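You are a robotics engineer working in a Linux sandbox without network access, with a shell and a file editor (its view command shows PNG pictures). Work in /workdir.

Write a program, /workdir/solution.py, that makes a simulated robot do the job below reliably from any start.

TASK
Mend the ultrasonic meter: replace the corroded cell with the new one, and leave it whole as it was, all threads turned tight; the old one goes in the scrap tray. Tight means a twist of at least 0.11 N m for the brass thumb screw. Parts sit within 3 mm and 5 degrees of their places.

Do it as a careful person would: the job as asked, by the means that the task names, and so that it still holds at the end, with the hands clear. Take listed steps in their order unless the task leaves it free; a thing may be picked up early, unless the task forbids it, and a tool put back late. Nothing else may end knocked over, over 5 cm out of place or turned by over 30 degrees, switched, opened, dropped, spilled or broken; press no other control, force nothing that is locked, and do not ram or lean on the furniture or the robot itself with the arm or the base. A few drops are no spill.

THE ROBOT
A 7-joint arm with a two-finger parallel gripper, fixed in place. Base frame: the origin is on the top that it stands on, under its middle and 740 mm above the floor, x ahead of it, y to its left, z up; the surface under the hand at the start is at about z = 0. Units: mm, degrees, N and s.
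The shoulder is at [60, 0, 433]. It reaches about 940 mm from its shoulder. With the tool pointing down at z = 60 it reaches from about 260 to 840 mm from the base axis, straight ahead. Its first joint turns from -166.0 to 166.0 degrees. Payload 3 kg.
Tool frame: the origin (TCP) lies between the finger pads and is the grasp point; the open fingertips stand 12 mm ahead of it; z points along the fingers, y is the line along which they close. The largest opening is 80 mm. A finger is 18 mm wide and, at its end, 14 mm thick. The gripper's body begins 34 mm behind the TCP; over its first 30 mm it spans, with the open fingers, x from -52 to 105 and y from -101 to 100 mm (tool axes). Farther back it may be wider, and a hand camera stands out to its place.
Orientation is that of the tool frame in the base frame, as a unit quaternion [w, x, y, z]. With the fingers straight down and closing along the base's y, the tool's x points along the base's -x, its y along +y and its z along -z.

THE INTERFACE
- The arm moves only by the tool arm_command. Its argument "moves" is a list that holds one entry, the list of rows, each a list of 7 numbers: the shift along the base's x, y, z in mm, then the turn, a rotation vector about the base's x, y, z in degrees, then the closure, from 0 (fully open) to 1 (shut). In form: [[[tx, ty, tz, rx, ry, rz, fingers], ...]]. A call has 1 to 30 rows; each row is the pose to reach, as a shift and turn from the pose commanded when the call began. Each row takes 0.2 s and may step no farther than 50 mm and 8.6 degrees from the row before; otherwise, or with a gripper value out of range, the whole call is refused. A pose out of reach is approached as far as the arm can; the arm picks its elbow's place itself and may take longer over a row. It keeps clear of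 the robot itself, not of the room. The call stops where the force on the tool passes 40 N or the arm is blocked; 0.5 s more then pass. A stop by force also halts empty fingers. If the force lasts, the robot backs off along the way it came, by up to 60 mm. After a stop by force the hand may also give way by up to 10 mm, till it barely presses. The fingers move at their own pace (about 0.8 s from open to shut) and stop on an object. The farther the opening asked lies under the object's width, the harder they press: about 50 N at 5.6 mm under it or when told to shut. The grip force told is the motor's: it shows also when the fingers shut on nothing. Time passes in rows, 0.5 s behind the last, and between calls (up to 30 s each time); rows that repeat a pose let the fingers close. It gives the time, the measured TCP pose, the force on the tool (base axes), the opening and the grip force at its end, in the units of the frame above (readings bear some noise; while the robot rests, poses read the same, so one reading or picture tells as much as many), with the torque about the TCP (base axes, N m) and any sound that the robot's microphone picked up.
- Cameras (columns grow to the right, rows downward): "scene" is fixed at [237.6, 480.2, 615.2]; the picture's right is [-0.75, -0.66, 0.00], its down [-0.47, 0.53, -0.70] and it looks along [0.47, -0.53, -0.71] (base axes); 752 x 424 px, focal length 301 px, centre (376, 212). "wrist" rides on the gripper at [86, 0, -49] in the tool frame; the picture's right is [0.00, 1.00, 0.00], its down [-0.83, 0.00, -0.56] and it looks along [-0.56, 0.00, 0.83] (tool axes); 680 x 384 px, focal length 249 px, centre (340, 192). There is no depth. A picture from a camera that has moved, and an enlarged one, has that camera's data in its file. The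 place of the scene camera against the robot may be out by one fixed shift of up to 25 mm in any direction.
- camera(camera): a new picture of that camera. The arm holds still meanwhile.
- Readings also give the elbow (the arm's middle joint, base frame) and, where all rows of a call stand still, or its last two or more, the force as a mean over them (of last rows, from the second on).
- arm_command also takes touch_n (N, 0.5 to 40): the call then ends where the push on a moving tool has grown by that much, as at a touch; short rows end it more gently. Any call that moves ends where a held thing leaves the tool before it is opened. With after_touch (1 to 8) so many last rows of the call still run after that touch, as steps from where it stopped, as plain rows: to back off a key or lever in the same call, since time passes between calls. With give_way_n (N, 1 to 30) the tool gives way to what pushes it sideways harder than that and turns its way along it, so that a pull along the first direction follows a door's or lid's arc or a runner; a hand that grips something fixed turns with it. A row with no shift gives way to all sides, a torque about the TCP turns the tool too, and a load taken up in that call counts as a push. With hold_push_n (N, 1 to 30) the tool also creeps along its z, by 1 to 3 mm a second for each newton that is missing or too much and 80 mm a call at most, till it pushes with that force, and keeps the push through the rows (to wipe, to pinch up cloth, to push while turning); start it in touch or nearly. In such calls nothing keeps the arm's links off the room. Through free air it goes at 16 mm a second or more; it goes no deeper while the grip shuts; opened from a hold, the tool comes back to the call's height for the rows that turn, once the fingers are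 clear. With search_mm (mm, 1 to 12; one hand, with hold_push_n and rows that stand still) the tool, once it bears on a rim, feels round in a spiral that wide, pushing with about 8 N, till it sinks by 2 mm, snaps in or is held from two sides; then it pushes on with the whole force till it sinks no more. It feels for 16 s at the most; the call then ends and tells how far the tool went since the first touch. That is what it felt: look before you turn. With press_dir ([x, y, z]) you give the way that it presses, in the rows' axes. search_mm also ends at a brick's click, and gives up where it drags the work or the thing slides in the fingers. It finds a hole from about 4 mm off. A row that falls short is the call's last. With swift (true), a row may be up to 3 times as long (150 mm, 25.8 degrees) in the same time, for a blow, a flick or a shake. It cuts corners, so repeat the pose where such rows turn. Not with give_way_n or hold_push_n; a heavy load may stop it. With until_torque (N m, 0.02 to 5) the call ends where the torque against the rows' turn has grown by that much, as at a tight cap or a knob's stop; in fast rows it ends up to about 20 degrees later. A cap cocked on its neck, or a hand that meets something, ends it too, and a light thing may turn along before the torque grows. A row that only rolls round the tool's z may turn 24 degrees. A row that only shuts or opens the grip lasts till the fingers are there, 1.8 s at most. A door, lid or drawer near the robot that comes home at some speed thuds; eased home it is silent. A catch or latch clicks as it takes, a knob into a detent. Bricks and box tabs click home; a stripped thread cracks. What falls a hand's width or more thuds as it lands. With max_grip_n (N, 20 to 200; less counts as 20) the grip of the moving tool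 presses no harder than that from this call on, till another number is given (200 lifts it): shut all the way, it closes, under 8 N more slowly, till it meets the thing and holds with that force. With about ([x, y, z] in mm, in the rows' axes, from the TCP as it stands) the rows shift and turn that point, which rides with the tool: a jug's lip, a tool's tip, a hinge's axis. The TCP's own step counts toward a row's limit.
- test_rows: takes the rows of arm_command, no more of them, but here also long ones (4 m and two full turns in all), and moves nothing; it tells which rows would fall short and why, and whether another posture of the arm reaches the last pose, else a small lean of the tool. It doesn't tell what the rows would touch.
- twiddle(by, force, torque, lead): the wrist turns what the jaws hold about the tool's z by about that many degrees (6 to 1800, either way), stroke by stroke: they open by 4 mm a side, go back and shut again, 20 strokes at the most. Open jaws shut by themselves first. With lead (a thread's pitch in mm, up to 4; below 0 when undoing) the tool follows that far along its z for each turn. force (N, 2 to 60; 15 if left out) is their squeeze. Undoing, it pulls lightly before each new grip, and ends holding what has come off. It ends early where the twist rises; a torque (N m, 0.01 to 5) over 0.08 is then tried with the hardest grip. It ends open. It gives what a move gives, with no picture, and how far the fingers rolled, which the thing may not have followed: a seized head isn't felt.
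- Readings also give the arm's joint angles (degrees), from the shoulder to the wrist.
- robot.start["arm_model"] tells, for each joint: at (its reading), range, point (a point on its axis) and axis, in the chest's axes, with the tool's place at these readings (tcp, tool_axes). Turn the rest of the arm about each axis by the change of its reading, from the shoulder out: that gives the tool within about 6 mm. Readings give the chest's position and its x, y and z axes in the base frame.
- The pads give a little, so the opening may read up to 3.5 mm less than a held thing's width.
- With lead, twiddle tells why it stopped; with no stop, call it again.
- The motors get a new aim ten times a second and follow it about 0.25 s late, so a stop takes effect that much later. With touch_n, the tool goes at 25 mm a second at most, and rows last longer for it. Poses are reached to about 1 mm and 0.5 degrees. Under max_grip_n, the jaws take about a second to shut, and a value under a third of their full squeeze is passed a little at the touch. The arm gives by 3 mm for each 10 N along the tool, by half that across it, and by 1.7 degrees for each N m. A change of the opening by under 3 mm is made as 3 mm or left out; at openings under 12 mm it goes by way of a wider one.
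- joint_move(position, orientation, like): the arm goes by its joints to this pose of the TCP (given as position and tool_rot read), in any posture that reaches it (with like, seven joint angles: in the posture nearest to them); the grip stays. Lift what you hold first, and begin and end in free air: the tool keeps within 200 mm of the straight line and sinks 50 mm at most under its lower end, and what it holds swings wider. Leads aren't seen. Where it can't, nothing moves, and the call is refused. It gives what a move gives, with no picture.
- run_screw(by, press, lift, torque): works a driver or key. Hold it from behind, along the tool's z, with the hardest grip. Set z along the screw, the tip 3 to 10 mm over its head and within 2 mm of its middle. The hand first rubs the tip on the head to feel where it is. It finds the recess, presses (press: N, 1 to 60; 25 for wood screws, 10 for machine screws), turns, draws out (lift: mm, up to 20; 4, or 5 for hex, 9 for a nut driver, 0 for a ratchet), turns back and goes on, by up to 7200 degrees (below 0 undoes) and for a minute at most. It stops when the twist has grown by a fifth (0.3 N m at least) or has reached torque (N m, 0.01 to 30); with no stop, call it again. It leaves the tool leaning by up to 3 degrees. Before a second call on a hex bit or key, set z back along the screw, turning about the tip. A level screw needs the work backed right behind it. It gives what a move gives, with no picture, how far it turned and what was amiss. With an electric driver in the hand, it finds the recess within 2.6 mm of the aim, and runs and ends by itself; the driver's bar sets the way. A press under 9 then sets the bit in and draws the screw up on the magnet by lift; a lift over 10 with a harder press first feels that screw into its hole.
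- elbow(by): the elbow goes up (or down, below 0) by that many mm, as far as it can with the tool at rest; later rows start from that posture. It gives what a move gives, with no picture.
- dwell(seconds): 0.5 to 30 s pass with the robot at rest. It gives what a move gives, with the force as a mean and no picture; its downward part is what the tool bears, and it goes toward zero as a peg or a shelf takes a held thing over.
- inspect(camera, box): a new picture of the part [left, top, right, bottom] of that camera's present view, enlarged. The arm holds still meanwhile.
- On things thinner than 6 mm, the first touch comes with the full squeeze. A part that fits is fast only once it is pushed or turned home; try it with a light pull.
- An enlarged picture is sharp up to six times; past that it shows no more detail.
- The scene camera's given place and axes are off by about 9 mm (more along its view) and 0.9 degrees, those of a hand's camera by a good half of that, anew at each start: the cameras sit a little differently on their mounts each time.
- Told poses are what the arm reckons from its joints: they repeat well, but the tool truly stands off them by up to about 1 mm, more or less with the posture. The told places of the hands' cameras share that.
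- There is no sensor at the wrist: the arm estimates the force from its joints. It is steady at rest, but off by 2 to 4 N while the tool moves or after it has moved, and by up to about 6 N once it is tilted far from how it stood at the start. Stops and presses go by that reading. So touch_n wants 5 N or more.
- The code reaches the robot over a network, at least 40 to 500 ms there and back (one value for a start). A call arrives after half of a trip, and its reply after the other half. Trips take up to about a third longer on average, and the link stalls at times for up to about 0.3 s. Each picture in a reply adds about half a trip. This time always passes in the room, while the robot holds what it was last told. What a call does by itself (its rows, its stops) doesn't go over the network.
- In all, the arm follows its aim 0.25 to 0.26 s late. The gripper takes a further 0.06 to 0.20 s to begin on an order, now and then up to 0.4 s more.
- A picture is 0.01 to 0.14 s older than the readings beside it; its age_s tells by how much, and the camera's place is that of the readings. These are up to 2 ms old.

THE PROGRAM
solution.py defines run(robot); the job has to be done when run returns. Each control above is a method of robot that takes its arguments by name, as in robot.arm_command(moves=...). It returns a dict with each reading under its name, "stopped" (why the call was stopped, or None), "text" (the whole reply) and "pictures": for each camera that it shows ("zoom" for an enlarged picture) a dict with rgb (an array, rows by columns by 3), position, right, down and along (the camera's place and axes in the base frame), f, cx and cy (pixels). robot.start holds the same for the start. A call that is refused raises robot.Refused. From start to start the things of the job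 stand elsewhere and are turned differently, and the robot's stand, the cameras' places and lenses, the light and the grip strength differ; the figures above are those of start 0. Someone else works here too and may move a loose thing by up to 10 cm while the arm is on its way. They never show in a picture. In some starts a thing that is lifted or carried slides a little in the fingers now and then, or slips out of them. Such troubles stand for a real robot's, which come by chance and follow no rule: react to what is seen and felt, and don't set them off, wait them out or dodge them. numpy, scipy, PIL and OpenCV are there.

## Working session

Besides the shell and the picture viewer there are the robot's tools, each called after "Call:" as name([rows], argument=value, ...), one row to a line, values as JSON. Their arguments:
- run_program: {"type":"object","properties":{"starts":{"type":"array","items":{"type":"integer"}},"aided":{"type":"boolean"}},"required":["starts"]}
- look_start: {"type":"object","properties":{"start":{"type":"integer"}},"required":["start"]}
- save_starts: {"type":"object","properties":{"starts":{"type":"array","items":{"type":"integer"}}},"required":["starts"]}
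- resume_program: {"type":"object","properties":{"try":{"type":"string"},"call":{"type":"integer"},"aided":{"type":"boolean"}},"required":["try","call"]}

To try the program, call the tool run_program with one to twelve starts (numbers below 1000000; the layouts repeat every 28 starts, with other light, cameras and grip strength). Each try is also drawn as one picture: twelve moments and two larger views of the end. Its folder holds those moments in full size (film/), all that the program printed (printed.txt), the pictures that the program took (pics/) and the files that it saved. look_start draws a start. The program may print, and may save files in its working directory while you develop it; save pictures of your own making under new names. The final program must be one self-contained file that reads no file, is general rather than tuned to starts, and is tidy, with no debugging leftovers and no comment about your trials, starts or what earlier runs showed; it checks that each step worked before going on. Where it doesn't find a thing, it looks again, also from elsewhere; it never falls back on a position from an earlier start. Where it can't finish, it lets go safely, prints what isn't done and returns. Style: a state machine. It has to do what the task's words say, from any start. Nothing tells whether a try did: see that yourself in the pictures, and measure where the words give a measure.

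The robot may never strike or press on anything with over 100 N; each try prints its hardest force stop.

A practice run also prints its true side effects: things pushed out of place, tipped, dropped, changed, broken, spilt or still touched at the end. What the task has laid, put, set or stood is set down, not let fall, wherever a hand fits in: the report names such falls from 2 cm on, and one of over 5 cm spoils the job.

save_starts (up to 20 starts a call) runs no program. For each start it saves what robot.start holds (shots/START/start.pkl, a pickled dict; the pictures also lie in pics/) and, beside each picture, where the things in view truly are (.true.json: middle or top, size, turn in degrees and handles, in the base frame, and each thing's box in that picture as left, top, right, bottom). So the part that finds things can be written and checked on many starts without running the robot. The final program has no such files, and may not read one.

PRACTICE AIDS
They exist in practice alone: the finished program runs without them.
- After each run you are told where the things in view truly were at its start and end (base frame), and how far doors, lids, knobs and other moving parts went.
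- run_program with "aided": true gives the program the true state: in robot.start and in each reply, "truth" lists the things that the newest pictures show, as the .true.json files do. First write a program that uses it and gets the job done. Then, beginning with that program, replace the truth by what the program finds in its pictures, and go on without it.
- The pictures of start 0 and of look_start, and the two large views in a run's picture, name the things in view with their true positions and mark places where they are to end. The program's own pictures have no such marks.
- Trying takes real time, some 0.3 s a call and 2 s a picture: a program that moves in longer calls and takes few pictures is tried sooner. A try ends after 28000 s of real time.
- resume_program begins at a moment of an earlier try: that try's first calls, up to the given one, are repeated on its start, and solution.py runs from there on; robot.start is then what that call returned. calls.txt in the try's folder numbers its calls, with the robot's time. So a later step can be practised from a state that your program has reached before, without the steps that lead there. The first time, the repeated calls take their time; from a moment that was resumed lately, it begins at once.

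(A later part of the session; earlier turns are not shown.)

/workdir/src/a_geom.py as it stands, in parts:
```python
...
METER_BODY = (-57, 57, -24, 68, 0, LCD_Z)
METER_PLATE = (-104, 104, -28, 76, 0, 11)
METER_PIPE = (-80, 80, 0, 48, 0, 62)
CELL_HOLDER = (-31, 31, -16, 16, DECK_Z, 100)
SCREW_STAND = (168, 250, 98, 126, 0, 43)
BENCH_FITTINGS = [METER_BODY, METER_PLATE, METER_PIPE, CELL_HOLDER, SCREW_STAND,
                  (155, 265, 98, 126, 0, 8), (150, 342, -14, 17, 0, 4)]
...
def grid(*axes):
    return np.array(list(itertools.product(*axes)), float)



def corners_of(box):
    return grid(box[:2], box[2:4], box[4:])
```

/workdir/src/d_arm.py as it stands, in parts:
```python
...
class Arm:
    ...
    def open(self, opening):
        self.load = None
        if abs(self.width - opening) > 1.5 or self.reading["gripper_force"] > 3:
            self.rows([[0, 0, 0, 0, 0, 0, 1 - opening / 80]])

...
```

```bash
cd /workdir && cat src/d_arm.py src/z_dev.py build.sh
```

```text
# ---------------------------------------------------------------- the arm

class Blocked(Exception):
    """The arm met something, or found no way."""


class Dropped(Exception):
    """The held thing has left the fingers."""


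class Unfinished(Exception):
    """The job can't be carried on."""


def azimuth(pose):
    return heading(place(pose)[:2] - SHOULDER)


def wrist_angle(tool):
    """About where the arm's last joint stands at that tool pose."""
    return wrap(azimuth(tool) - yaw_of(tool) + 225.0) - 45.0


def tool_at(point, wrist):
    """The tool pointing down at a point, with the last joint at about that angle."""
    return level(*point, heading(np.asarray(point)[:2] - SHOULDER) + 180.0 - wrist) @ DOWN


def wrist_frame(tool):
    """A frame on the tool's axis at the height of the wrist, with x away from the shoulder and z up the tool."""
    up, outward = -tool[:3, 2], np.append(place(tool)[:2] - SHOULDER, 0.0)
    left = unit(np.cross(up, outward))
    frame = np.eye(4)
    frame[:3] = np.stack([np.cross(left, up), left, up, place(tool) + WRIST_BEHIND * up], 1)
    return frame


def reachable(tool):
    wrist = apply(wrist_frame(tool), (-WRIST_INWARD, 0, 0))
    return (np.linalg.norm(wrist - (*SHOULDER, SHOULDER_Z)) < WRIST_REACH
            and np.linalg.norm(place(tool)[:2] - SHOULDER) > 250
            and WRIST_ANGLES[0] <= wrist_angle(tool) <= WRIST_ANGLES[1])


def hand_solids(tool, opening, narrowest=None):
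    return ([(tool, box) for box in HAND_BOXES + finger_boxes(opening, narrowest)]
            + [(wrist_frame(tool), (-150, 50, -65, 130, -55, 80))])


def straight_way(start, end, step, turn=8.0):
    """Poses from start (left out) to end; the hand rolls the way round that its last joint allows."""
    roll = wrap(azimuth(end) - azimuth(start)) - (wrist_angle(end) - wrist_angle(start))
    if abs(wrap(yaw_of(end) - yaw_of(start))) < 20:
        roll = wrap(roll)
    lean = rotation_between(start, motion(rz=-roll) @ end)
    count = max(1, int(np.ceil(max(distance(start, end) / step, np.hypot(roll, np.linalg.norm(lean)) / turn))))
    shift_and_lean, spin = np.append(place(end) - place(start), lean), np.array([0, 0, 0, 0, 0, roll])
    return [stepped(stepped(start, share * shift_and_lean), share * spin) for share in np.arange(1, count + 1) / count]


@dataclass
class Load:
    """What the hand holds: its shape, its width between the pads, and its pose in the tool frame."""
    box: tuple
    width: float
    pose: np.ndarray


class Arm:
    """The robot's controls in terms of tool poses, with the newest readings."""

    def __init__(self, robot):
        self.robot = robot
        self.reading = robot.start
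        self.aim = self.pose  # the commanded pose, from which rows count
        self.closure = 0.0
        self.load = None
        self.lens = robot.start["pictures"]["wrist"]
        self.mount = inverse(self.pose) @ told_pose(self.lens)
        self.mount_error = np.zeros(6)
        self.cast = None

    @property
    def pose(self):
        w, x, y, z = self.reading["tool_rot"]
        pose = np.eye(4)
        pose[:3, :3], pose[:3, 3] = Rotation.from_quat([x, y, z, w]).as_matrix(), self.reading["position"]
        return pose

    @property
    def width(self):
        return self.reading["grip_width"]

    @property
    def force(self):
        return np.array(self.reading["wrist_force"], float)

    @property
    def held(self):
        """The pose of the held thing."""
        return self.pose @ self.load.pose

    def bringing(self, pose):
        """The tool pose that brings the held thing to a pose."""
        return pose @ inverse(self.load.pose)

    def holds(self, width):
        return self.reading["gripper_force"] > 3 and -4.5 < self.width - width < 3

    def solids(self, tool, opening=None):
        solids = hand_solids(tool, self.width if opening is None else opening)
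        return solids + [(tool @ self.load.pose, self.load.box)] if self.load else solids

    def rows(self, rows, **options):
        """Run rows; gives why they were stopped, or None."""
        self.reading = self.robot.arm_command(moves=[[[float(value) for value in row] for row in rows]], **options)
        self.closure, aim = rows[-1][6], stepped(self.aim, rows[-1][:6])
        if self.reading["stopped"] or distance(aim, self.pose) > 10:
            self.aim = self.pose
        elif distance(aim, self.pose) < 1.5 and np.any(rows[-1][:6]):
            self.aim = stepped(aim, 0.25 * step_between(aim, self.pose))
        else:
            self.aim = aim
        if self.load and not self.holds(self.load.width):
            self.load = None
            raise Dropped
        return self.reading["stopped"]

    def follow(self, poses, **options):
        """Go through closely spaced poses; gives why the arm stopped short, or None."""
        while poses:
            rows = []
            while poses and len(rows) < 29 and np.linalg.norm(rotation_between(self.aim, poses[0])) < 165:
                rows.append([*step_between(self.aim, poses[0]), self.closure])
                poses = poses[1:]
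            stopped = self.rows(rows + rows[-1:], **options)
            if stopped:
                return stopped
        return None

    def move(self, *corners, step=40.0):
        """Go through free air by way of the corners."""
        starts = (self.aim,) + corners[:-1]
        stopped = self.follow([pose for a, b in zip(starts, corners) for pose in straight_way(a, b, step)])
        if stopped and distance(self.pose, corners[-1]) > 3:
            raise Blocked(stopped)

    def feel(self, goal, force, step=4.0, **options):
        """Go slowly toward a pose until the push has grown by that force; gives the mm that are left."""
        self.follow(straight_way(self.aim, goal, step), touch_n=force, **options)
        return distance(self.pose, goal)

    def open(self, opening):
        self.load = None
        if abs(self.width - opening) > 1.5 or self.reading["gripper_force"] > 3:
            self.rows([[0, 0, 0, 0, 0, 0, 1 - opening / 80]])

    def shut(self, force):
        self.rows([[0, 0, 0, 0, 0, 0, 1.0]], max_grip_n=force)

    def twiddle(self, **arguments):
        """Let the wrist turn a screw; gives the reply's words."""
        self.reading = self.robot.twiddle(**arguments)
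        self.closure, self.aim = 1 - self.width / 80, self.pose
        return self.reading["text"]

    def _view(self, picture):
        fingers = [(self.pose, grown(box, 1.0)) for box in finger_boxes(self.width)]
        return View(picture, self.mount_error, self.cast, fingers)

    def look(self):
        """A picture of the bench; what the hand holds counts as being in the way."""
        view = self._view(self.robot.camera(camera="wrist")["pictures"]["wrist"])
        if self.load:
            view.blockers.append((self.held, grown(self.load.box, 3)))
        return view

    def look_at(self, points):
        """An enlarged picture that takes in those points."""
        whole = View(self.lens)
        pixels = whole.project(points, self.pose @ self.mount @ motion(*self.mount_error))
        low, high = np.clip(pixels.min(0), 0, whole.size), np.clip(pixels.max(0), 0, whole.size)
        size = whole.size * np.clip(((high - low) / whole.size).max(), 0.2, 1.0)
        corner = np.clip((low + high - size) / 2, 0, whole.size - size)
        box = [int(value) for value in (*corner, *(corner + size))]
        return self._view(self.robot.inspect(camera="wrist", box=box)["pictures"]["zoom"])

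    def scene(self):
        return View(self.robot.camera(camera="scene")["pictures"]["scene"])


# ================================================================ DEV ONLY
import pickle as _pk, time as _time, traceback as _tb
_REC = []
_TRUTH = {}
def _fmt(v):
    if isinstance(v, np.ndarray) and v.shape == (4, 4):
        return '(%.1f %.1f %.1f y%.1f p%.1f r%.1f)' % (*v[:3, 3], yaw_of(v), np.degrees(np.arcsin(v[2, 0])), np.degrees(np.arcsin(v[2, 1])))
    if isinstance(v, np.ndarray): return str(np.round(v, 2).tolist())
    if isinstance(v, float): return '%.2f' % v
    return str(v)
def _truth(names):
    return ' | '.join('%s %s y%s t%s' % (t['name'][-9:], t.get('centre', t.get('top')), t['yaw'], t.get('tilt')) for t in _TRUTH.values() if any(n in t['name'] for n in names))
def _note(self, tag, **k):
    names = [n for key in list(k) + [tag] for n in {'meter': ['cover'], 'cover': ['cover'], 'cell': ['cell'], 'tray': ['tray'], 'leaflet': ['leaf'], 'screw': ['screw']}.get(key, [])]
    print('%6.1f %s' % (self.arm.reading['time'], tag), ' '.join('%s=%s' % (a, _fmt(b)) for a, b in k.items()), ('  TRUE ' + _truth(names)) if _TRUTH and names else '')
Job.note = _note
class _Spy:
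    def __init__(s, r): s.r = r; s.start = r.start; s.Refused = r.Refused; s.n = 0; s.last = r.start; s.state = ''
    def __getattr__(s, name):
        f = getattr(s.r, name)
        def call(**k):
            d = f(**k); s.n += 1
            for t in d.get('truth') or []:
                _TRUTH[t['name'] + (str(int(t['centre'][0] // 44)) + str(int(t['centre'][1] // 44)) if 'screw' in t['name'] else '')] = t
            if 'position' in d: s.last = d
            if name in ('camera', 'inspect'):
                p = list(d['pictures'].values())[0]
                _REC.append(dict(n=s.n, state=s.state, kind=name, cam=k['camera'], pic={a: b for a, b in p.items() if a != 'rgb'}, truth=d.get('truth'),
                                 reading={a: b for a, b in s.last.items() if a not in ('pictures', 'truth', 'text', 'arm_model')}))
            elif 'position' in d:
                if d.get('stopped') or d.get('sound') or _VERBOSE:
                    print('     #%d %s t%.1f p%s F%s w%s g%s J7 %.0f el%s %s %s' % (s.n, name, d['time'], d['position'], d['wrist_force'], d['grip_width'], d['gripper_force'], d['joint angles'][6], np.round(d['elbow']).astype(int).tolist(), (d['stopped'] or '')[:90], d.get('sound') or ''))
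            return d
        return call
_VERBOSE = False
_run = run
def run(robot):
    spy = _Spy(robot)
    jobs = []
    for name, f in list(vars(Job).items()):
        if callable(f) and f.__code__.co_argcount == 1 and not name.startswith('_') and name in _STATES:
            def wrap_(f, name):
                def g(self):
                    if not jobs: jobs.append(self)
                    spy.state = name
                    print('%6.1f == %s (call %d)' % (self.arm.reading['time'], name, spy.n))
                    try: return f(self)
                    except Exception as e:
                        print('       !! %s %s at %s' % (type(e).__name__, e, [x.name + ':' + str(x.lineno) for x in _tb.extract_tb(e.__traceback__)][1:])); raise
                return g
            setattr(Job, name, wrap_(f, name))
    try: _run(spy)
    finally:
        j = jobs[0]
        j.note('end', meter=j.meter, leaflet=j.leaflet, tray=j.tray)
        _pk.dump(dict(rec=_REC, mount=j.arm.mount_error, cast=j.arm.cast, meter=j.meter, leaflet=j.leaflet, tray=j.tray, truth=_TRUTH), open('rec.pkl', 'wb'))
_STATES = [s for s in STATES if s != "choose_step"]
#!/bin/bash
# build.sh [dev]
cd /workdir
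cat src/a_geom.py src/b_view.py src/c_find.py src/d_arm.py src/e_job.py > solution.py
if [ "$1" = dev ]; then cat src/z_dev.py >> solution.py; [ -n "$2" ] && echo "$2" >> solution.py; fi
python3 -c "import ast;ast.parse(open('solution.py').read())" && wc -l solution.py
```

```bash
cd /workdir && cat src/e_job.py
```

```text
# ---------------------------------------------------------------- the job

TRAVEL_Z = 380.0
CELL_HUES = {"old": "brass", "new": "green"}
COVER_GRIP_Z = 23.0
STROKE, STROKE_ROWS = 235.0, 10
TIGHT_TORQUE = 0.15


@dataclass
class Grasp:
    """A way to take a cell: the tool's pose in the cell's frame, and the load once the fingers have centred it."""
    cost: float
    tool: np.ndarray
    opening: float
    load: Load
    suits_holder: bool


def cell_grasps():
    """All the ways to take a lying cell, by its sides or by its ends, the plainest first."""
    grasps = []
    for turn, tilt, height in grid((0, 180), (0, -12, 12, -24, 24), (4.5, 6.0, 7.5)):
        cost = abs(tilt) + height - 4.5
        approach = motion(ry=tilt) @ motion(z=height) @ DOWN
        for along, (opening, aside, skew, extra) in itertools.product(
                (0, -4, 4, -11, 11, -18, 18),
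                ((34, 0, 0, 0), (25, 0, 0, 1), (50, -12, 0, 5), (50, 12, 0, 5), (76, -25, 0, 8), (76, 25, 0, 8),
                 (40, 0, -25, 6), (40, 0, 25, 6))):
            centred = motion(x=along, rz=turn) @ approach
            tool = motion(x=along, y=aside, rz=turn + skew) @ approach
            suits = tilt == 0 and abs(along) < 5
            grasps.append(Grasp(cost + extra + abs(along) / 2 + 10 * (not suits), tool, opening,
                                Load(CELL_BOX, 2 * CELL_RADIUS, inverse(centred)), suits))
        for opening, along, extra in ((66, 0, 0), (58, 0, 1), (80, -11, 4), (80, 11, 4)):
            centred = motion(rz=turn + 90) @ approach
            grasps.append(Grasp(cost + extra + 20, motion(x=along) @ centred, opening,
                                Load(CELL_BOX, CELL_LENGTH, inverse(centred)), False))
    return sorted(grasps, key=lambda grasp: grasp.cost)


def upright(pose):
    """The same long axis, rolled so that y is level."""
    return level(*place(pose), yaw_of(pose)) @ motion(ry=-np.degrees(np.arcsin(pose[2, 0])))


class Job:
    """What is known of the bench, and one method for each state. A state returns the next one's name."""

    def __init__(self, robot):
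        self.arm = Arm(robot)
        self.start_views = [View(picture) for picture in robot.start["pictures"].values()]
        self.meter = self.leaflet = self.tray = self.cover = None
        self.cells = {"old": None, "new": None}
        self.screws = {1: "tight", -1: "tight"}
        self.cover_state = "on"
        self.old_binned = self.new_seated = False
        self.old_in_holder = True

    @property
    def wanted_cell(self):
        return "new" if self.old_binned else "old"

    @property
    def cover_home(self):
        return raised(self.meter, DECK_Z)

    @property
    def seat(self):
        return raised(self.meter, CELL_SEAT_Z)

    def left_to_do(self):
        steps = [("the old cell is not in the scrap tray", self.old_binned),
                 ("the new cell is not in the meter", self.new_seated),
                 ("the cover is not on the meter", self.cover_state == "on"),
                 ("the thumb screws are not tight", all(state == "tight" for state in self.screws.values()))]
        return [words for words, done in steps if not done]

    def choose_step(self):
        screws = set(self.screws.values())
        if not self.new_seated:
            if screws != {"loose"}:
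                return "undo_screw"
            return "fetch_cell" if self.cover_state == "parked" else "fetch_cover"
        if self.cover_state != "on":
            return "fetch_cover"
        if "loose" in screws:
            return "start_screw"
        return "tighten_screw" if "started" in screws else "withdraw"

    # ------------------------------------------------------------ getting about

    def obstacles(self, without=None):
        solids = [(np.eye(4), box) for box in ROBOT_STAND + [TABLE]]
        solids += [(self.meter, box) for box in BENCH_FITTINGS]
        if self.leaflet is not None:
            solids += [(self.leaflet @ pose, box) for pose, box in leaflet_solids()]
        if self.tray is not None and without != "tray":
            solids.append((self.tray, grown(TRAY_BOX, 2)))
        if self.cover is not None and without != "cover":
            solids += [(self.cover, box) for box in [COVER_BOX] + HEAD_BOXES]
        solids += [(pose, CELL_BOX) for name, pose in self.cells.items() if pose is not None and name != without]
        return pack(solids)

    def room(self, tool, obstacles, opening=None):
        return gap(pack(self.arm.solids(tool, opening)), obstacles)

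    def travel(self, goal, margin=8.0):
        """Go to a pose by the lowest way that keeps clear of everything known."""
        start, obstacles = self.arm.pose, self.obstacles()
        margin = max(min(margin, self.room(start, obstacles) - 0.5, self.room(goal, obstacles) - 0.5), 2.0)
        heights = np.arange(max(start[2, 3], goal[2, 3]), TRAVEL_Z + 10, 10)
        ways = [(start, goal)] + [(raised(start, z - start[2, 3]), raised(goal, z - goal[2, 3])) for z in heights]
        for first, last in ways:
            if all(self.room(pose, obstacles) > margin for pose in straight_way(first, last, 12, 6)):
                break
        corners = [pose for pose, end in ((first, start), (last, goal)) if distance(pose, end) > 1]
        self.arm.move(*corners, goal, step=25.0 if self.arm.load else 40.0)

    def lookout(self, point, z, wrist):
        """A clear pose at least that high above a point, drawn in toward the robot as far as the arm needs."""
        offset = np.asarray(point)[:2] - SHOULDER
        tool = tool_at((*(SHOULDER + np.clip(np.linalg.norm(offset), 330, 720) * unit(offset)), z), wrist)
        while self.meter is not None and tool[2, 3] < TRAVEL_Z and self.room(tool, self.obstacles()) < 20:
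            tool = raised(tool, 20)
        return tool

    def search(self, find, last, what):
        """Look for a loose thing above its last place, then from all round. Gives its pose and the view."""
        spots = [] if last is None else [(place(last), last[2, 3] + 150, wrist_angle(self.arm.pose)),
                                         (place(last), 260, -45)]
        spots += [(place(self.meter), 300, wrist) for wrist in (70, -50, -170)]
        spots += [(apply(self.meter, (x, y, 0)), 280, wrist)
                  for x, y, wrist in ((220, 0, -170), (120, -150, -50), (-150, -120, 70), (-180, 90, -50), (90, 120, -170),
                                      (220, 0, 10), (0, -120, 60), (-100, 100, 60))]
        for point, z, wrist in spots:
            self.travel(self.lookout(point, z, np.clip(wrist, -170, 70)))
            view = self.arm.look()
            pose = find(view)
            if pose is not None:
                return pose, view
        raise Unfinished(what + " was not found")

    def free_spot(self, yaws, z, opening):
        """A tool pose that sets the held thing on the open table in front of the meter, its origin at height z."""
        in_hand, obstacles, here = self.arm.load.pose, self.obstacles(), place(self.arm.pose)[:2]
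        cell = self.cells["new"]
        choices = []
        for x, y, yaw in grid(range(-240, 261, 20), range(-160, 61, 20), yaws):
            spot = self.meter @ level(x, y, z, yaw)
            crowding = 0.0 if cell is None else max(190 - distance(spot, cell), 0.0)
            choices.append((np.linalg.norm(place(spot)[:2] - here) + abs(yaw) + 3 * crowding, spot @ inverse(in_hand)))
        above_table = tuple(np.delete(part, len(ROBOT_STAND), 0) for part in obstacles)
        for margin in (14, 6):
            for _, tool in sorted(choices, key=lambda choice: choice[0]):
                if reachable(tool) and self.room(tool, above_table, opening) > margin:
                    return tool
        raise Unfinished("no free place on the table")

    def take(self, tool, load):
        """Go down to a tool pose with open fingers and shut them on the thing."""
        arm = self.arm
        left = arm.feel(tool, 9)
        if left > 4:
            raise Blocked("the fingers met something on the way down")
        if left > 0.8 and arm.reading["stopped"]:
            arm.move(arm.pose @ motion(z=-1))
        arm.shut(200)
        if not arm.holds(load.width):
            raise Blocked("the fingers did not close on the thing")
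        arm.load = load

    def release(self, opening, rise):
        """Open the fingers and draw them back; gives the pose at which the thing was left."""
        pose = self.arm.held
        self.arm.open(opening)
        self.arm.move(self.arm.pose @ motion(z=-rise))
        return pose

    # ------------------------------------------------------------ getting to know the bench

    def locate_meter(self):
        arm = self.arm
        spots = [place(pose) for view in self.start_views for score, pose in find_meter(view)[:2] if score > 0.75]
        arm.move(raised(arm.pose, max(TRAVEL_Z - arm.pose[2, 3], 0)))
        for spot, wrist in [(spot, 0.0) for spot in spots] + [(place(arm.pose), wrist) for wrist in (-45, 45, -135)]:
            arm.move(self.lookout(spot, TRAVEL_Z, wrist))
            for score, meter in find_meter(arm.look())[:2]:
                if score > 0.75 and self.confirm_meter(meter):
                    return "survey"
        raise Unfinished("the meter was not found")

    def confirm_meter(self, meter):
        """Look at a likely meter from another side; a drawing or a chance likeness doesn't stay in place."""
        self.arm.move(self.lookout(place(meter), TRAVEL_Z, 65.0))
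        view = self.arm.look()
        for score, again in find_meter(view)[:3]:
            if score > 0.75 and distance(again, meter) < 35 and abs(wrap(yaw_of(again) - yaw_of(meter))) < 12:
                self.meter, self.arm.cast = again, view.cast
                self.cover = self.cover_home
                return True
        return False

    def survey(self):
        arm, views = self.arm, []
        for wrist in (65.0, -55.0, -170.0):
            self.travel(self.lookout(place(self.meter), 340.0, wrist))
            views.append(arm.look())
        self.leaflet = find_leaflet(views, self.meter)
        self.calibrate_camera()
        for view in views:
            view.pose = view.told @ motion(*arm.mount_error)
        self.leaflet = find_leaflet(views, self.meter)
        self.tray = first_found(find_tray(view) for view in views)
        self.cells["new"] = first_found(find_cell(view, "green", self.meter, self.leaflet) for view in views)
        self.note("survey", leaflet=self.leaflet, tray=self.tray, cell=self.cells["new"])
        return "choose_step"

    def calibrate_camera(self):
        arm, sightings = self.arm, []
        for wrist, x, z in ((-170, 75, 185), (-110, -35, 175), (-50, 75, 175), (10, -35, 190), (70, 75, 180)):
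            self.travel(tool_at(apply(self.meter, (x, 45, z)), wrist))
            view = arm.look_at(apply(self.meter, corners_of(grown((*LCD, LCD_Z, LCD_Z), 24))))
            view.blockers += [(self.cover, box) for box in [grown(COVER_BOX, 1)] + HEAD_BOXES]
            rough = match_lcd(view, self.meter, 26, np.arange(-6, 6.1, 1.5))
            pose, share = fit_outline([view], lcd_outline, rough, (5, 5, 8, 1, 1, 3), (3, 1.5, 0.8), dark_line=True)
            self.note("lcd", share=share, pose=pose)
            if share > 0.7:
                sightings.append((view, pose))
        if len(sightings) < 3:
            raise Blocked("the display was not made out")
        arm.mount_error, self.meter, strain = calibrate(sightings, self.meter)
        self.cover = self.cover_home
        self.note("calibrated", strain=strain, mount=arm.mount_error, meter=self.meter)

    # ------------------------------------------------------------ the thumb screws

    def screw_pose(self, end, out, wrist):
        """The tool on the head of a screw that stands out by that many mm."""
        return tool_at(apply(self.meter, (end * SCREW_X, 0, DECK_Z + COVER_HEIGHT + 14 + out)), wrist)

    def reach_screw(self, end, out, wrist):
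        arm, goal = self.arm, self.screw_pose(end, out, wrist)
        if distance(arm.pose, goal) > 8:
            arm.open(30)
            self.travel(raised(goal, 26))
            if arm.feel(goal, 9) > 3:
                raise Blocked("the fingers met something at a screw")
        else:
            arm.open(30)
            arm.move(goal)

    def stroke(self, way, grip):
        """Grip the head, turn it (1 undoes, -1 tightens) along its thread, let go and roll back."""
        rise, opened = way * THREAD_PITCH * STROKE / 360, 1 - 28 / 80
        shares = np.arange(1, STROKE_ROWS + 1) / STROKE_ROWS
        turn = [[0, 0, rise * share, 0, 0, way * STROKE * share, 1.0] for share in shares]
        back = [[0, 0, rise, 0, 0, way * STROKE * (1 - share), opened] for share in (0, *shares, 1)]
        self.arm.shut(grip)
        if not self.arm.holds(2 * HEAD_RADIUS):
            raise Blocked("the fingers did not close on a screw's head")
        stopped = self.arm.rows(turn + turn[-1:] + back)
        if stopped:
            raise Blocked(stopped)

    def screw_is_held(self):
        """Try the screw between the fingers with a light pull."""
        arm = self.arm
        arm.shut(200)
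        start = arm.aim
        held = arm.feel(raised(start, 3.5), 8, step=1.2) > 1.8
        self.note("pull", rise=arm.pose[2, 3] - start[2, 3], force=arm.force)
        arm.move(start)
        arm.open(28)
        return held

    def undo_screw(self):
        end = next(end for end, state in self.screws.items() if state != "loose")
        fresh, travel = self.screws[end] == "tight", THREAD_PITCH * THREAD_ANGLE / 360
        self.reach_screw(end, 0 if fresh else travel, 70)
        self.screws[end] = "started"
        for _ in range(int(np.ceil(THREAD_ANGLE / STROKE)) if fresh else 1):
            self.stroke(1, 200)
        for _ in range(8):
            if not self.screw_is_held():
                self.screws[end] = "loose"
                self.note("screw")
                self.arm.move(raised(self.arm.pose, 24))
                return "choose_step"
            self.stroke(1, 200)
        raise Blocked("a screw does not come off its thread")

    def start_screw(self):
        end = next(end for end, state in self.screws.items() if state == "loose")
        self.reach_screw(end, THREAD_PITCH * THREAD_ANGLE / 360, -165)
        for strokes in (2, 1, 1):
            for _ in range(strokes):
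                self.stroke(-1, 20)
            if self.screw_is_held():
                self.screws[end] = "started"
                self.note("screw")
                self.arm.move(raised(self.arm.pose, 24))
                return "choose_step"
        self.cover_state = "astray"
        raise Blocked("a screw does not take its thread")

    def tighten_screw(self):
        arm = self.arm
        end = next(end for end, state in reversed(self.screws.items()) if state == "started")
        strokes = int(THREAD_ANGLE / STROKE) - 2
        self.reach_screw(end, THREAD_PITCH * strokes * STROKE / 360, -165)
        for _ in range(strokes):
            self.stroke(-1, 20)
        arm.move(self.screw_pose(end, 0.3, -100))
        for _ in range(3):
            words = arm.twiddle(by=720, force=15, torque=TIGHT_TORQUE, lead=THREAD_PITCH)
            self.note("screw", words=words.split("chest axes")[1].split("\n", 1)[1:])
            if "rose to the torque" in words:
                break
        else:
            raise Blocked("a screw does not come tight")
        arm.shut(200)
        arm.move(arm.aim @ motion(rz=10))
        arm.open(30)
        self.note("screw")
        arm.move(raised(arm.pose, 26))
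        self.screws[end] = "tight"
        return "choose_step"

    # ------------------------------------------------------------ the cover

    def easy_turn(self, pose):
        """That pose or its half turn, whichever suits the wrist for a grasp from above."""
        return min((pose, pose @ motion(rz=180)), key=lambda frame: abs(wrist_angle(frame @ DOWN) + 50))

    def fetch_cover(self):
        arm = self.arm
        arm.open(58)
        if self.cover_state != "on":
            last = self.cover
            self.cover, _ = self.search(lambda view: find_cover(view, last), last, "the cover")
        self.travel(self.easy_turn(self.cover) @ motion(z=COVER_GRIP_Z + 45) @ DOWN)
        view = arm.look_at(apply(self.cover, corners_of(grown(COVER_BOX, 10))))
        cover, share = fit_outline([view], cover_outline, self.cover, (4, 4, 2, 3, 3, 4), (5, 2.5, 1, 0.6))
        self.note("seen", cover=cover, share=share)
        if share < 0.55:
            self.cover_state = "astray"
            return "fetch_cover"
        self.cover = cover
        grasp = self.easy_turn(cover) @ motion(z=COVER_GRIP_Z) @ DOWN
        arm.move(grasp @ motion(z=-20))
        self.take(grasp, Load(COVER_BOX, COVER_WIDTH, inverse(grasp) @ cover))
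        self.cover_state, self.cover = "astray", None
        lift = 30 if cover[2, 3] > 40 else 12
        if arm.feel(raised(arm.pose, 6), 14, step=2) > 3:
            arm.move(grasp)
            self.cover, self.cover_state = self.release(58, 30), "on"
            self.screws = dict.fromkeys(self.screws, "started")
            return "undo_screw"
        arm.move(raised(grasp, lift), step=10)
        return "seat_cover" if self.new_seated else "park_cover"

    def measure_held_cover(self):
        guess = self.arm.held
        cover = fit_held_cover(self.arm.look_at(apply(guess, corners_of(grown(COVER_BOX, 5)))), guess)
        self.note("held", cover=cover, guess=guess)
        if cover is not None:
            self.arm.load.pose = inverse(self.arm.pose) @ cover
        return cover is not None

    def park_cover(self):
        arm = self.arm
        self.travel(raised(self.free_spot((0,), 0, 58), 16))
        self.measure_held_cover()
        here = self.arm.held
        goal = arm.bringing(level(*place(here)[:2], 0, yaw_of(here)))
        arm.move(raised(goal, 10))
        if arm.feel(raised(goal, -2), 12) > 6:
            arm.feel(raised(goal, -2), 12)
        self.cover, self.cover_state = self.release(58, 45), "parked"
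        self.note("parked", cover=self.cover)
        return "choose_step"

    def seat_cover(self):
        arm, home = self.arm, self.cover_home
        self.travel(arm.bringing(raised(home, 32)))
        if not self.measure_held_cover():
            return "park_cover"
        arm.move(arm.bringing(raised(home, 28)))
        arm.move(arm.bringing(raised(home, 9)), step=5)
        self.measure_held_cover()
        arm.move(arm.bringing(raised(home, 8)))
        goal = arm.bringing(raised(home, -1.5))
        if arm.feel(goal, 12, step=2) > 4:
            arm.feel(goal, 12, step=2)
        self.cover = self.release(58, 45)
        view = arm.look_at(apply(home, corners_of(grown(COVER_BOX, 10))))
        cover, share = fit_outline([view], cover_outline, self.cover, (3, 3, 2, 2, 2, 3), (4, 2, 1, 0.6))
        self.note("seated", cover=cover, share=share)
        off = np.abs(apply(cover, corners_of(COVER_BOX)) - apply(home, corners_of(COVER_BOX))).max()
        if share > 0.5 and off < 2.2:
            self.cover, self.cover_state = home, "on"
        return "choose_step"

    # ------------------------------------------------------------ the cells

    def plan_cell_grasp(self, name):
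        """The plainest way to take a cell that leaves the hand clear of all else."""
        cell, obstacles, best = self.cells[name], self.obstacles(without=name), (np.inf, None)
        for grasp in cell_grasps():
            if grasp.cost > best[0]:
                break
            tool, at_seat = cell @ grasp.tool, self.seat @ inverse(grasp.load.pose)
            if reachable(tool) and all(
                    gap(pack(hand_solids(tool @ motion(z=-back), grasp.opening, grasp.load.width)), obstacles) > 0.8
                    for back in (0, 20)):
                cost = grasp.cost + abs(wrist_angle(tool) + 50) / 100 + abs(wrist_angle(at_seat) + 50) / 100
                if grasp.suits_holder and not reachable(at_seat):
                    cost, grasp.suits_holder = cost + 10, False
                best = min(best, (cost, grasp), key=lambda plan: plan[0])
        if best[1] is None:
            raise Blocked(f"the fingers find no room at the {name} cell")
        return best[1]

    def fetch_cell(self):
        arm, name = self.arm, self.wanted_cell
        if name == "old" and self.old_in_holder:
            return "pull_old_cell"

        def find(view):
            return find_cell(view, CELL_HUES[name], self.meter, self.leaflet)

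        self.cells[name], far = self.search(find, self.cells[name], f"the {name} cell")
        grasp = self.plan_cell_grasp(name)
        self.note("rough", cell=self.cells[name], cost=grasp.cost)
        arm.open(grasp.opening)
        self.travel(self.cells[name] @ grasp.tool @ motion(z=-50))
        near = arm.look_at(apply(self.cells[name], corners_of(grown(CELL_BOX, 18))))
        cell = find(near)
        if cell is None or distance(cell, self.cells[name]) > 10:
            self.cells[name] = self.cells[name] if cell is None else cell
            return "fetch_cell"
        cell, share = fit_outline([near, far], cell_outline, cell, (4, 4, 4, .01, 5, 6), (3, 1.5, 1))
        self.cells[name] = cell = upright(raised(cell, max(CELL_RADIUS - cell[2, 3], 0)))
        grasp = self.plan_cell_grasp(name)
        tool = cell @ grasp.tool
        self.note("fine", cell=cell, share=share, cost=grasp.cost, tool=tool, opening=grasp.opening, direct=grasp.suits_holder)
        arm.open(grasp.opening)
        self.travel(tool @ motion(z=-26))
        self.take(tool, grasp.load)
        self.cells[name] = None
        arm.move(tool @ motion(z=-25), step=10)
        if name == "old":
            return "bin_old_cell"
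        return "insert_cell" if grasp.suits_holder else "lay_cell_down"

    def pull_old_cell(self):
        arm = self.arm
        grasp = self.easy_turn(self.seat) @ motion(z=3.5) @ DOWN
        arm.open(25)
        self.travel(raised(grasp, 25))
        self.take(grasp, Load(CELL_BOX, 2 * CELL_RADIUS, inverse(grasp) @ self.seat))
        self.old_in_holder = False
        arm.move(raised(grasp, 25), step=4)
        return "bin_old_cell"

    def plan_drop(self):
        """A tool pose that holds the cell just over the tray's floor."""
        in_hand, obstacles, choices = self.arm.load.pose, self.obstacles(without="tray"), []
        for x, y, yaw, tilt in grid((0, -22, 22), (0, -10, 10), range(0, 360, 15), (0, -10, 10, -20, 20)):
            z = TRAY_FLOOR + CELL_RADIUS + 3 + 26 * np.sin(np.radians(abs(tilt)))
            tool = self.tray @ level(x, y, z, yaw) @ motion(ry=tilt) @ inverse(in_hand)
            roll = abs(wrist_angle(tool) - wrist_angle(self.arm.pose))
            choices.append((abs(x) + 3 * abs(y) + 4 * abs(tilt) + 0.1 * roll + 20 * abs(np.sin(np.radians(yaw))), tool))
        for _, tool in sorted(choices, key=lambda choice: choice[0]):
            if reachable(tool) and self.room(tool, obstacles, self.arm.width + 9) > 6:
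                return tool
        raise Blocked("the tray is out of reach")

    def bin_old_cell(self):
        arm = self.arm
        if self.tray is None:
            self.tray, _ = self.search(find_tray, None, "the scrap tray")
        drop = self.plan_drop()
        self.travel(self.lookout(place(drop) - 55 * drop[:3, 0], 120, wrist_angle(drop)))
        tray = find_tray(arm.look())
        self.note("seen", tray=tray)
        if tray is None or distance(tray, self.tray) > 15:
            self.tray = tray
            return "bin_old_cell"
        self.tray = tray
        drop = self.plan_drop()
        self.travel(raised(drop, 38))
        if arm.feel(drop, 7) > 9:
            raise Blocked("the cell met something over the tray")
        self.cells["old"] = self.release(arm.width + 9, 45)
        self.note("binned", cell=self.cells["old"])
        self.old_binned, self.cells["old"] = True, None
        return "choose_step"

    def lay_cell_down(self):
        """Put the cell on the open table, where it can be taken as the holder needs."""
        arm, opening = self.arm, self.arm.width + 10
        goal = self.free_spot(range(-90, 91, 30), CELL_RADIUS + 0.5, opening)
        self.travel(raised(goal, 15))
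        arm.feel(goal, 7)
        self.cells[self.wanted_cell] = self.release(opening, 30)
        return "choose_step"

    def measure_held_cell(self):
        guess = self.arm.held
        cell = fit_held_cell(self.arm.look_at(apply(guess, corners_of(grown(CELL_BOX, 10)))), "green", guess)
        self.note("held", cell=cell, guess=guess)
        if cell is not None:
            self.arm.load.pose = inverse(self.arm.pose) @ cell
        return cell is not None

    def insert_cell(self):
        arm, seat = self.arm, self.seat
        self.travel(arm.bringing(seat @ motion(y=-45, z=28)))
        if not self.measure_held_cell() or abs(place(inverse(self.arm.held) @ arm.pose)[0]) > 6.5:
            return "lay_cell_down"
        self.travel(arm.bringing(raised(seat, 21)), margin=3)
        self.measure_held_cell()
        arm.move(arm.bringing(raised(seat, 19)))
        arm.feel(arm.bringing(raised(seat, -6)), 22, step=2.5)
        self.note("pressed", cell=self.arm.held, force=arm.force)
        if self.arm.held[2, 3] > seat[2, 3] + 4:
            arm.move(raised(arm.pose, 20), step=5)
            return "insert_cell"
        arm.move(arm.pose)
        self.cells["new"] = self.release(25, 25)
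        return "check_cell"

    def check_cell(self):
        """Press the cell home with the shut fingertips, and see that it lies the right way round."""
        arm, seat = self.arm, self.seat
        on_top = self.easy_turn(seat) @ motion(z=CELL_RADIUS + FINGERTIP) @ DOWN
        arm.open(6)
        arm.move(raised(on_top, 7))
        arm.feel(raised(on_top, -6), 18, step=2.5)
        proud = arm.pose[2, 3] - on_top[2, 3]
        arm.move(raised(on_top, 40))
        arm.open(58)
        view = arm.look_at(apply(seat, corners_of(grown(CELL_BOX, 12))))
        band, body = (view.sample(view.hue_map(hue), view.project(apply(seat, grid(xs, (-4, 0, 4), [8]))))
                      for hue, xs in (("red", (18, 20, 22)), ("green", range(-20, 13, 4))))
        self.note("cell", proud=proud, band=float(np.median(band)), body=float(np.percentile(body, 70)))
        self.new_seated = abs(proud) < 2.2 and np.median(band) > 0.08 and np.percentile(body, 70) > 0.05
        if self.new_seated:
            self.cells["new"] = None
        return "choose_step"

    # ------------------------------------------------------------ ending, and mishaps

    def withdraw(self):
        self.travel(self.lookout(place(self.meter), 280, -45))
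        return "done"

    def back_off(self):
        """Get clear after a mishap, and go on with what is held."""
        arm = self.arm
        if not arm.load and arm.reading["gripper_force"] > 3:
            arm.open(min(max(arm.width + 9, 25), 80))
        arm.follow(straight_way(arm.pose, raised(arm.pose, 35), 10))
        if arm.load:
            return "park_cover" if arm.load.box is COVER_BOX else "lay_cell_down"
        return "choose_step"

    def note(self, *a, **k):
        pass


def first_found(poses):
    return next((pose for pose in poses if pose is not None), None)


STATES = {"locate_meter": 2, "survey": 3, "choose_step": 80, "undo_screw": 10, "fetch_cover": 14, "park_cover": 8,
          "pull_old_cell": 4, "bin_old_cell": 10, "fetch_cell": 18, "lay_cell_down": 8, "insert_cell": 10,
          "check_cell": 6, "seat_cover": 8, "start_screw": 8, "tighten_screw": 6, "withdraw": 2, "back_off": 20}


def run(robot):
    job, state, visits = Job(robot), "locate_meter", Counter()
    try:
        while state != "done":
            visits[state] += 1
            if visits[state] > STATES[state]:
                raise Unfinished(f"the step {state} failed again and again")
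            try:
                state = getattr(job, state)()
            except (Blocked, Dropped):
                state = "back_off"
    except Unfinished as reason:
        print(f"Stopped: {reason}. Not done: {'; '.join(job.left_to_do())}.")
```

```bash
cd /workdir && python3 - <<'E'
import re
p='src/a_geom.py'; s=open(p).read()
s=s.replace("METER_PIPE = (-80, 80, 0, 48, 0, 62)\n","METER_CLAMP = (-65, 65, -1, 51, 0, 58)\nMETER_PIPE = (-79, 79, 10, 40, 20, 52)\n")
s=s.replace("[METER_BODY, METER_PLATE, METER_PIPE, CELL_HOLDER","[METER_BODY, METER_PLATE, METER_CLAMP, METER_PIPE, CELL_HOLDER")
s=s.replace("return np.array(list(itertools.product(*axes)), float)\n\n\n\ndef","return np.array(list(itertools.product(*axes)), float)\n\n\ndef")
open(p,'w').write(s)
E
./build.sh dev "_VERBOSE=True"; cat t3.py; cat t2.py
```

```text
1546 solution.py
from t2 import *
exec(open('src/e_job.py').read())
from geo import start
LEAF={}
def job_for(s):
    d,t=start(s)
    class R: start=d
    j=Job(R); cv=t['white battery cover']; j.meter=level(*cv['centre'][:2],0,cv['yaw'])
    tr=t['scrap tray']; j.tray=level(*tr.get('centre',tr.get('top'))[:2],0,tr['yaw'])
    if 'leaflet' in t: j.leaflet=level(*t['leaflet']['centre'][:2],0,t['leaflet']['yaw'])@motion(y=-96.5)
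    c=t['new cell']; j.cells['new']=level(*c['centre'],c['yaw']); return j
if __name__=='__main__':
  for s in range(28):
    j=job_for(s); arm=j.arm; t0=time.time()
    g=j.easy_turn(j.cover_home)@motion(z=23)@DOWN; arm.load=Load(COVER_BOX,45,inverse(g)@j.cover_home)
    arm.reading=dict(arm.reading,position=place(g),grip_width=45)
    tool=j.free_spot((0,),0,58); j.cover=tool@arm.load.pose; o=f'{s:2d} park {np.round(place(inverse(j.meter)@j.cover)[:2])}'
    g=j.easy_turn(j.seat)@motion(z=3.5)@DOWN; arm.load=Load(CELL_BOX,18,inverse(g)@j.seat); q=Rotation.from_matrix(g[:3,:3]).as_quat()
    arm.reading=dict(arm.reading,position=place(g),grip_width=17,tool_rot=[q[3],*q[:3]])
    try: dr=j.plan_drop(); o+=f' drop {fmt(inverse(j.tray)@dr@arm.load.pose)} w{wrist_angle(dr):.0f}'
    except Blocked as e: o+=' drop '+str(e)
    arm.load=None
    try:
        g=j.plan_cell_grasp('new'); o+=f' cost {g.cost} op {g.opening} w{g.load.width} {g.suits_holder} {fmt(g.tool@DOWN)} wrist {wrist_angle(j.cells["new"]@g.tool):.0f}/{wrist_angle(j.seat@inverse(g.load.pose)):.0f}'
    except Blocked as e: o+=' '+str(e)
    print(o,'%.1fs'%(time.time()-t0))
import time,pickle,json,glob,sys
exec(''.join(open(f'src/{n}.py').read() for n in ('a_geom','b_view','c_find','d_arm')))
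def fmt(v):
    return 'None' if v is None else '(%.1f %.1f %.1f y%.1f p%.1f r%.1f)' % (*v[:3, 3], yaw_of(v), np.degrees(np.arcsin(v[2, 0])), np.degrees(np.arcsin(v[2, 1])))
def pic(f):
    p=json.load(open(f[:-4]+'.json')); p['rgb']=cv2.imread(f)[:,:,::-1].copy(); return p
def draw(view,outline,pose,im=None,col=(0,0,255)):
    im=view.rgb[:,:,::-1].copy() if im is None else im
    if pose is not None:
        p,_=outline(view,pose)
        for u in view.project(apply(pose,p)): cv2.circle(im,(int(round(u[0]*8)),int(round(u[1]*8))),10,col,-1,cv2.LINE_AA,3)
    return im
def sheet(ims,cols,name):
    h=max(i.shape[0] for i in ims); w=max(i.shape[1] for i in ims)
    o=np.zeros((h*((len(ims)+cols-1)//cols),w*cols,3),np.uint8)
    for k,i in enumerate(ims): o[k//cols*h:k//cols*h+i.shape[0],k%cols*w:k%cols*w+i.shape[1]]=i
    cv2.imwrite(name,o)
def label(im,t): cv2.putText(im,t,(4,16),0,.55,(0,255,255),2); return im
if __name__=='__x__':
    e=np.array([2.78,-2.79,-6.75,-0.3,-0.29,-0.29]); meter=level(540.3,192.2,0,179.6)
    d=pickle.load(open('shots/0/start.pkl','rb'))
    class R: start=d
    arm=Arm(R); cast=colour_cast(d['pictures']['wrist']['rgb'])
    def view(f,w):
        p=pic(f); tool=told_pose(p)@inverse(arm.mount)
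        return View(p,e,cast,[(tool,grown(b,1)) for b in finger_boxes(w)]),tool
    ims=[]
    for f,w in (('runs/011_start0/pics/142_zoom.png',30),('runs/011_start0/pics/168_wrist.png',56),('runs/008_start0/pics/077_zoom.png',60),('runs/011_start0/pics/172_wrist.png',26)):
        v,tool=view(f,w); t=time.time(); c=find_cell(v,'green',meter,None)
        c2,sh=fit_outline([v],cell_outline,c,(3,3,2,.01,4,5),(2,1)) if c is not None else (None,0)
        print(f,fmt(c),fmt(c2),sh,time.time()-t); ims.append(draw(v,cell_outline,c2))
    for f,w in (('runs/011_start0/pics/142_zoom.png',30),('runs/008_start0/pics/072_wrist.png',60),('runs/008_start0/pics/075_zoom.png',60),('runs/011_start0/pics/168_wrist.png',56)):
        v,tool=view(f,w); t=time.time(); c=find_cover(v,meter); print(f,fmt(c),time.time()-t); ims.append(draw(v,cover_outline,c))
    for f in ('runs/011_start0/pics/148_zoom.png','runs/011_start0/pics/152_zoom.png','runs/011_start0/pics/164_zoom.png'):
        v,tool=view(f,44.4); t=time.time(); c=fit_held_cover(v,tool@DOWN@motion(z=-23)); print(f,fmt(tool),fmt(c),time.time()-t); ims.append(draw(v,cover_outline,c))
    v,tool=view('runs/009_start0/pics/096_zoom.png',16.6); c=fit_held_cell(v,'brass',tool@DOWN@motion(z=-3)); print(fmt(tool),fmt(c)); ims.append(draw(v,cell_outline,c))
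    v,tool=view('runs/009_start0/pics/104_wrist.png',40); print(fmt(find_tray(v)))
    sheet(ims,3,'pics/t.png')
def load_run(d):
    r=pickle.load(open(d+'/rec.pkl','rb')); fs=sorted(f for f in glob.glob(d+'/pics/*.png') if not f.split('/')[-1].startswith('000'))
    assert len(fs)==len(r['rec']),(len(fs),len(r['rec']))
    for f,x in zip(fs,r['rec']): x['file']=f
    return r
def tool_of(reading):
    w,x,y,z=reading['tool_rot']; p=np.eye(4); p[:3,:3]=Rotation.from_quat([x,y,z,w]).as_matrix(); p[:3,3]=reading['position']; return p
def view_of(r,x):
    p=dict(x['pic']); p['rgb']=cv2.imread(x['file'])[:,:,::-1].copy(); tool=tool_of(x['reading'])
    if x['cam']=='scene': return View(p)
    return View(p,r['mount'],r['cast'],[(tool,grown(b,1)) for b in finger_boxes(x['reading']['grip_width'])])
def true_of(x,name):
    for t in x['truth'] or []:
        if name in t['name'] and 'centre' in t: return t
def wire(view,pose,box,im,col=(0,255,0)):
    c=view.project(apply(pose,corners_of(box)))
    for i in range(8):
        for b in (1,2,4):
            if not i&b: cv2.line(im,tuple(int(round(v*8)) for v in c[i]),tuple(int(round(v*8)) for v in c[i|b]),col,1,cv2.LINE_AA,3)
    return im
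```

Call:
run_program(starts=[0], aided=true)

```text
start 0: the program ran to its end; ended at 527 s after 221 calls; force stops 0; side effects: none; picture: runs/019_start0/film.png
truly, at the start (base frame, mm): white battery cover middle [540.0, 192.0, 92.0], turned 180.0 degrees; new cell middle [378.0, 320.0, 9.0], turned -49.0 degrees; brass thumb screw middle [584.0, 192.0, 97.0], turned -180.0 degrees; brass thumb screw middle [496.0, 192.0, 97.0], turned -180.0 degrees; scrap tray top [770.0, 70.0, 4.0], turned 0.0 degrees; leaflet middle [461.0, -140.0, 133.0], turned 178.0 degrees
truly, at the end (base frame, mm): white battery cover middle [540.0, 192.0, 92.0], turned 180.0 degrees; brass thumb screw middle [584.0, 192.0, 97.0], turned -23.0 degrees; brass thumb screw middle [496.0, 192.0, 97.0], turned -21.0 degrees; corroded cell middle [768.0, 71.0, 13.0], turned -180.0 degrees; scrap tray top [770.0, 70.0, 4.0], turned 0.0 degrees; scrap tray middle [770.0, 70.0, 15.0], turned -180.0 degrees; leaflet middle [461.0, -140.0, 133.0], turned 178.0 degrees
 -165 el[255, 87, 680]  
     #207 arm_command t465.6 p[496.1, 192.3, 121.9] F[-0.1, -1.2, -0.1] w17.3 g18.0 J7 -165 el[255, 87, 680]  
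     #208 arm_command t471.1 p[496.4, 192.5, 121.5] F[-0.7, 0.0, -0.9] w28.2 g0.1 J7 -167 el[253, 93, 680]  
     #209 arm_command t472.8 p[496.5, 192.3, 121.5] F[-0.8, -0.5, -0.8] w17.3 g18.7 J7 -167 el[253, 93, 680]  
     #210 arm_command t478.3 p[496.5, 192.2, 120.5] F[0.7, 0.1, -0.6] w28.2 g0.1 J7 -166 el[255, 89, 679]  
     #211 arm_command t480.0 p[496.4, 192.3, 120.3] F[0.7, 0.2, -0.7] w17.3 g18.2 J7 -166 el[255, 89, 679]  
     #212 arm_command t485.9 p[495.7, 192.7, 120.2] F[0.0, -0.2, -0.1] w28.2 g0.1 J7 -168 el[253, 94, 679]  
     #213 arm_command t487.6 p[496.1, 192.4, 120.2] F[-0.2, -1.2, 0.7] w17.3 g17.7 J7 -167 el[253, 94, 679]  
     #214 arm_command t493.3 p[496.7, 192.4, 119.8] F[0.1, -0.2, 0.1] w28.2 g0.1 J7 -167 el[254, 92, 679]  
     #215 arm_command t496.0 p[495.4, 192.5, 120.0] F[-0.2, -0.2, -0.8] w28.2 g0.1 J7 -118 el[236, 129, 676]  
     #216 twiddle t520.5 p[495.3, 192.0, 120.3] F[0.3, -0.1, -0.9] w27.8 g0.0 J7 -45 el[223, 153, 671] the twist at the wrist rose to the torque asked for 
 520.5 screw words=['fingers rolled: 135.0\nstrokes: 4\nstopped: the twist at the wrist rose to the torque asked for']   TRUE umb screw [584.0, 192.0, 97.0] y-23.0 t0 | umb screw [496.0, 192.0, 97.0] y-12.0 t0 | umb screw [623.0, 333.0, 31.0] y17.0 t0 | umb screw [536.0, 333.0, 31.0] y13.0 t0
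     #217 arm_command t521.8 p[495.3, 192.0, 120.3] F[0.1, 0.0, -0.4] w16.6 g50.1 J7 -45 el[223, 153, 671]  
     #218 arm_command t523.2 p[495.3, 192.0, 120.4] F[-1.4, 0.2, 0.3] w16.6 g50.2 J7 -37 el[220, 157, 670]  
     #219 arm_command t524.3 p[495.3, 192.0, 120.3] F[0.4, -0.3, -0.7] w29.4 g0.1 J7 -37 el[220, 157, 670]  
 524.3 screw    TRUE umb screw [584.0, 192.0, 97.0] y-23.0 t0 | umb screw [496.0, 192.0, 97.0] y-21.0 t0 | umb screw [623.0, 333.0, 31.0] y17.0 t0 | umb screw [536.0, 333.0, 31.0] y13.0 t0
     #220 arm_command t525.4 p[494.8, 191.9, 146.1] F[-0.2, -0.8, -0.4] w29.4 g0.0 J7 -34 el[205, 146, 687]  
 525.4 == withdraw (call 220)
     #221 arm_command t527.3 p[540.2, 192.0, 280.2] F[-0.7, -0.9, -1.5] w29.4 g0.1 J7 -50 el[165, 73, 734]  
 527.3 end meter=(539.9 192.5 -0.0 y-180.0 p0.0 r0.0) leaflet=(460.1 -43.5 -0.0 y179.0 p0.0 r0.0) tray=(768.5 71.3 0.0 y-179.7 p-0.0 r-0.0)   TRUE ery cover [540.0, 192.0, 92.0] y180.0 t0 | crap tray [770.0, 70.0, 15.0] y-180.0 t0 | leaflet [461.0, -140.0, 133.0] y178.0 t0
```

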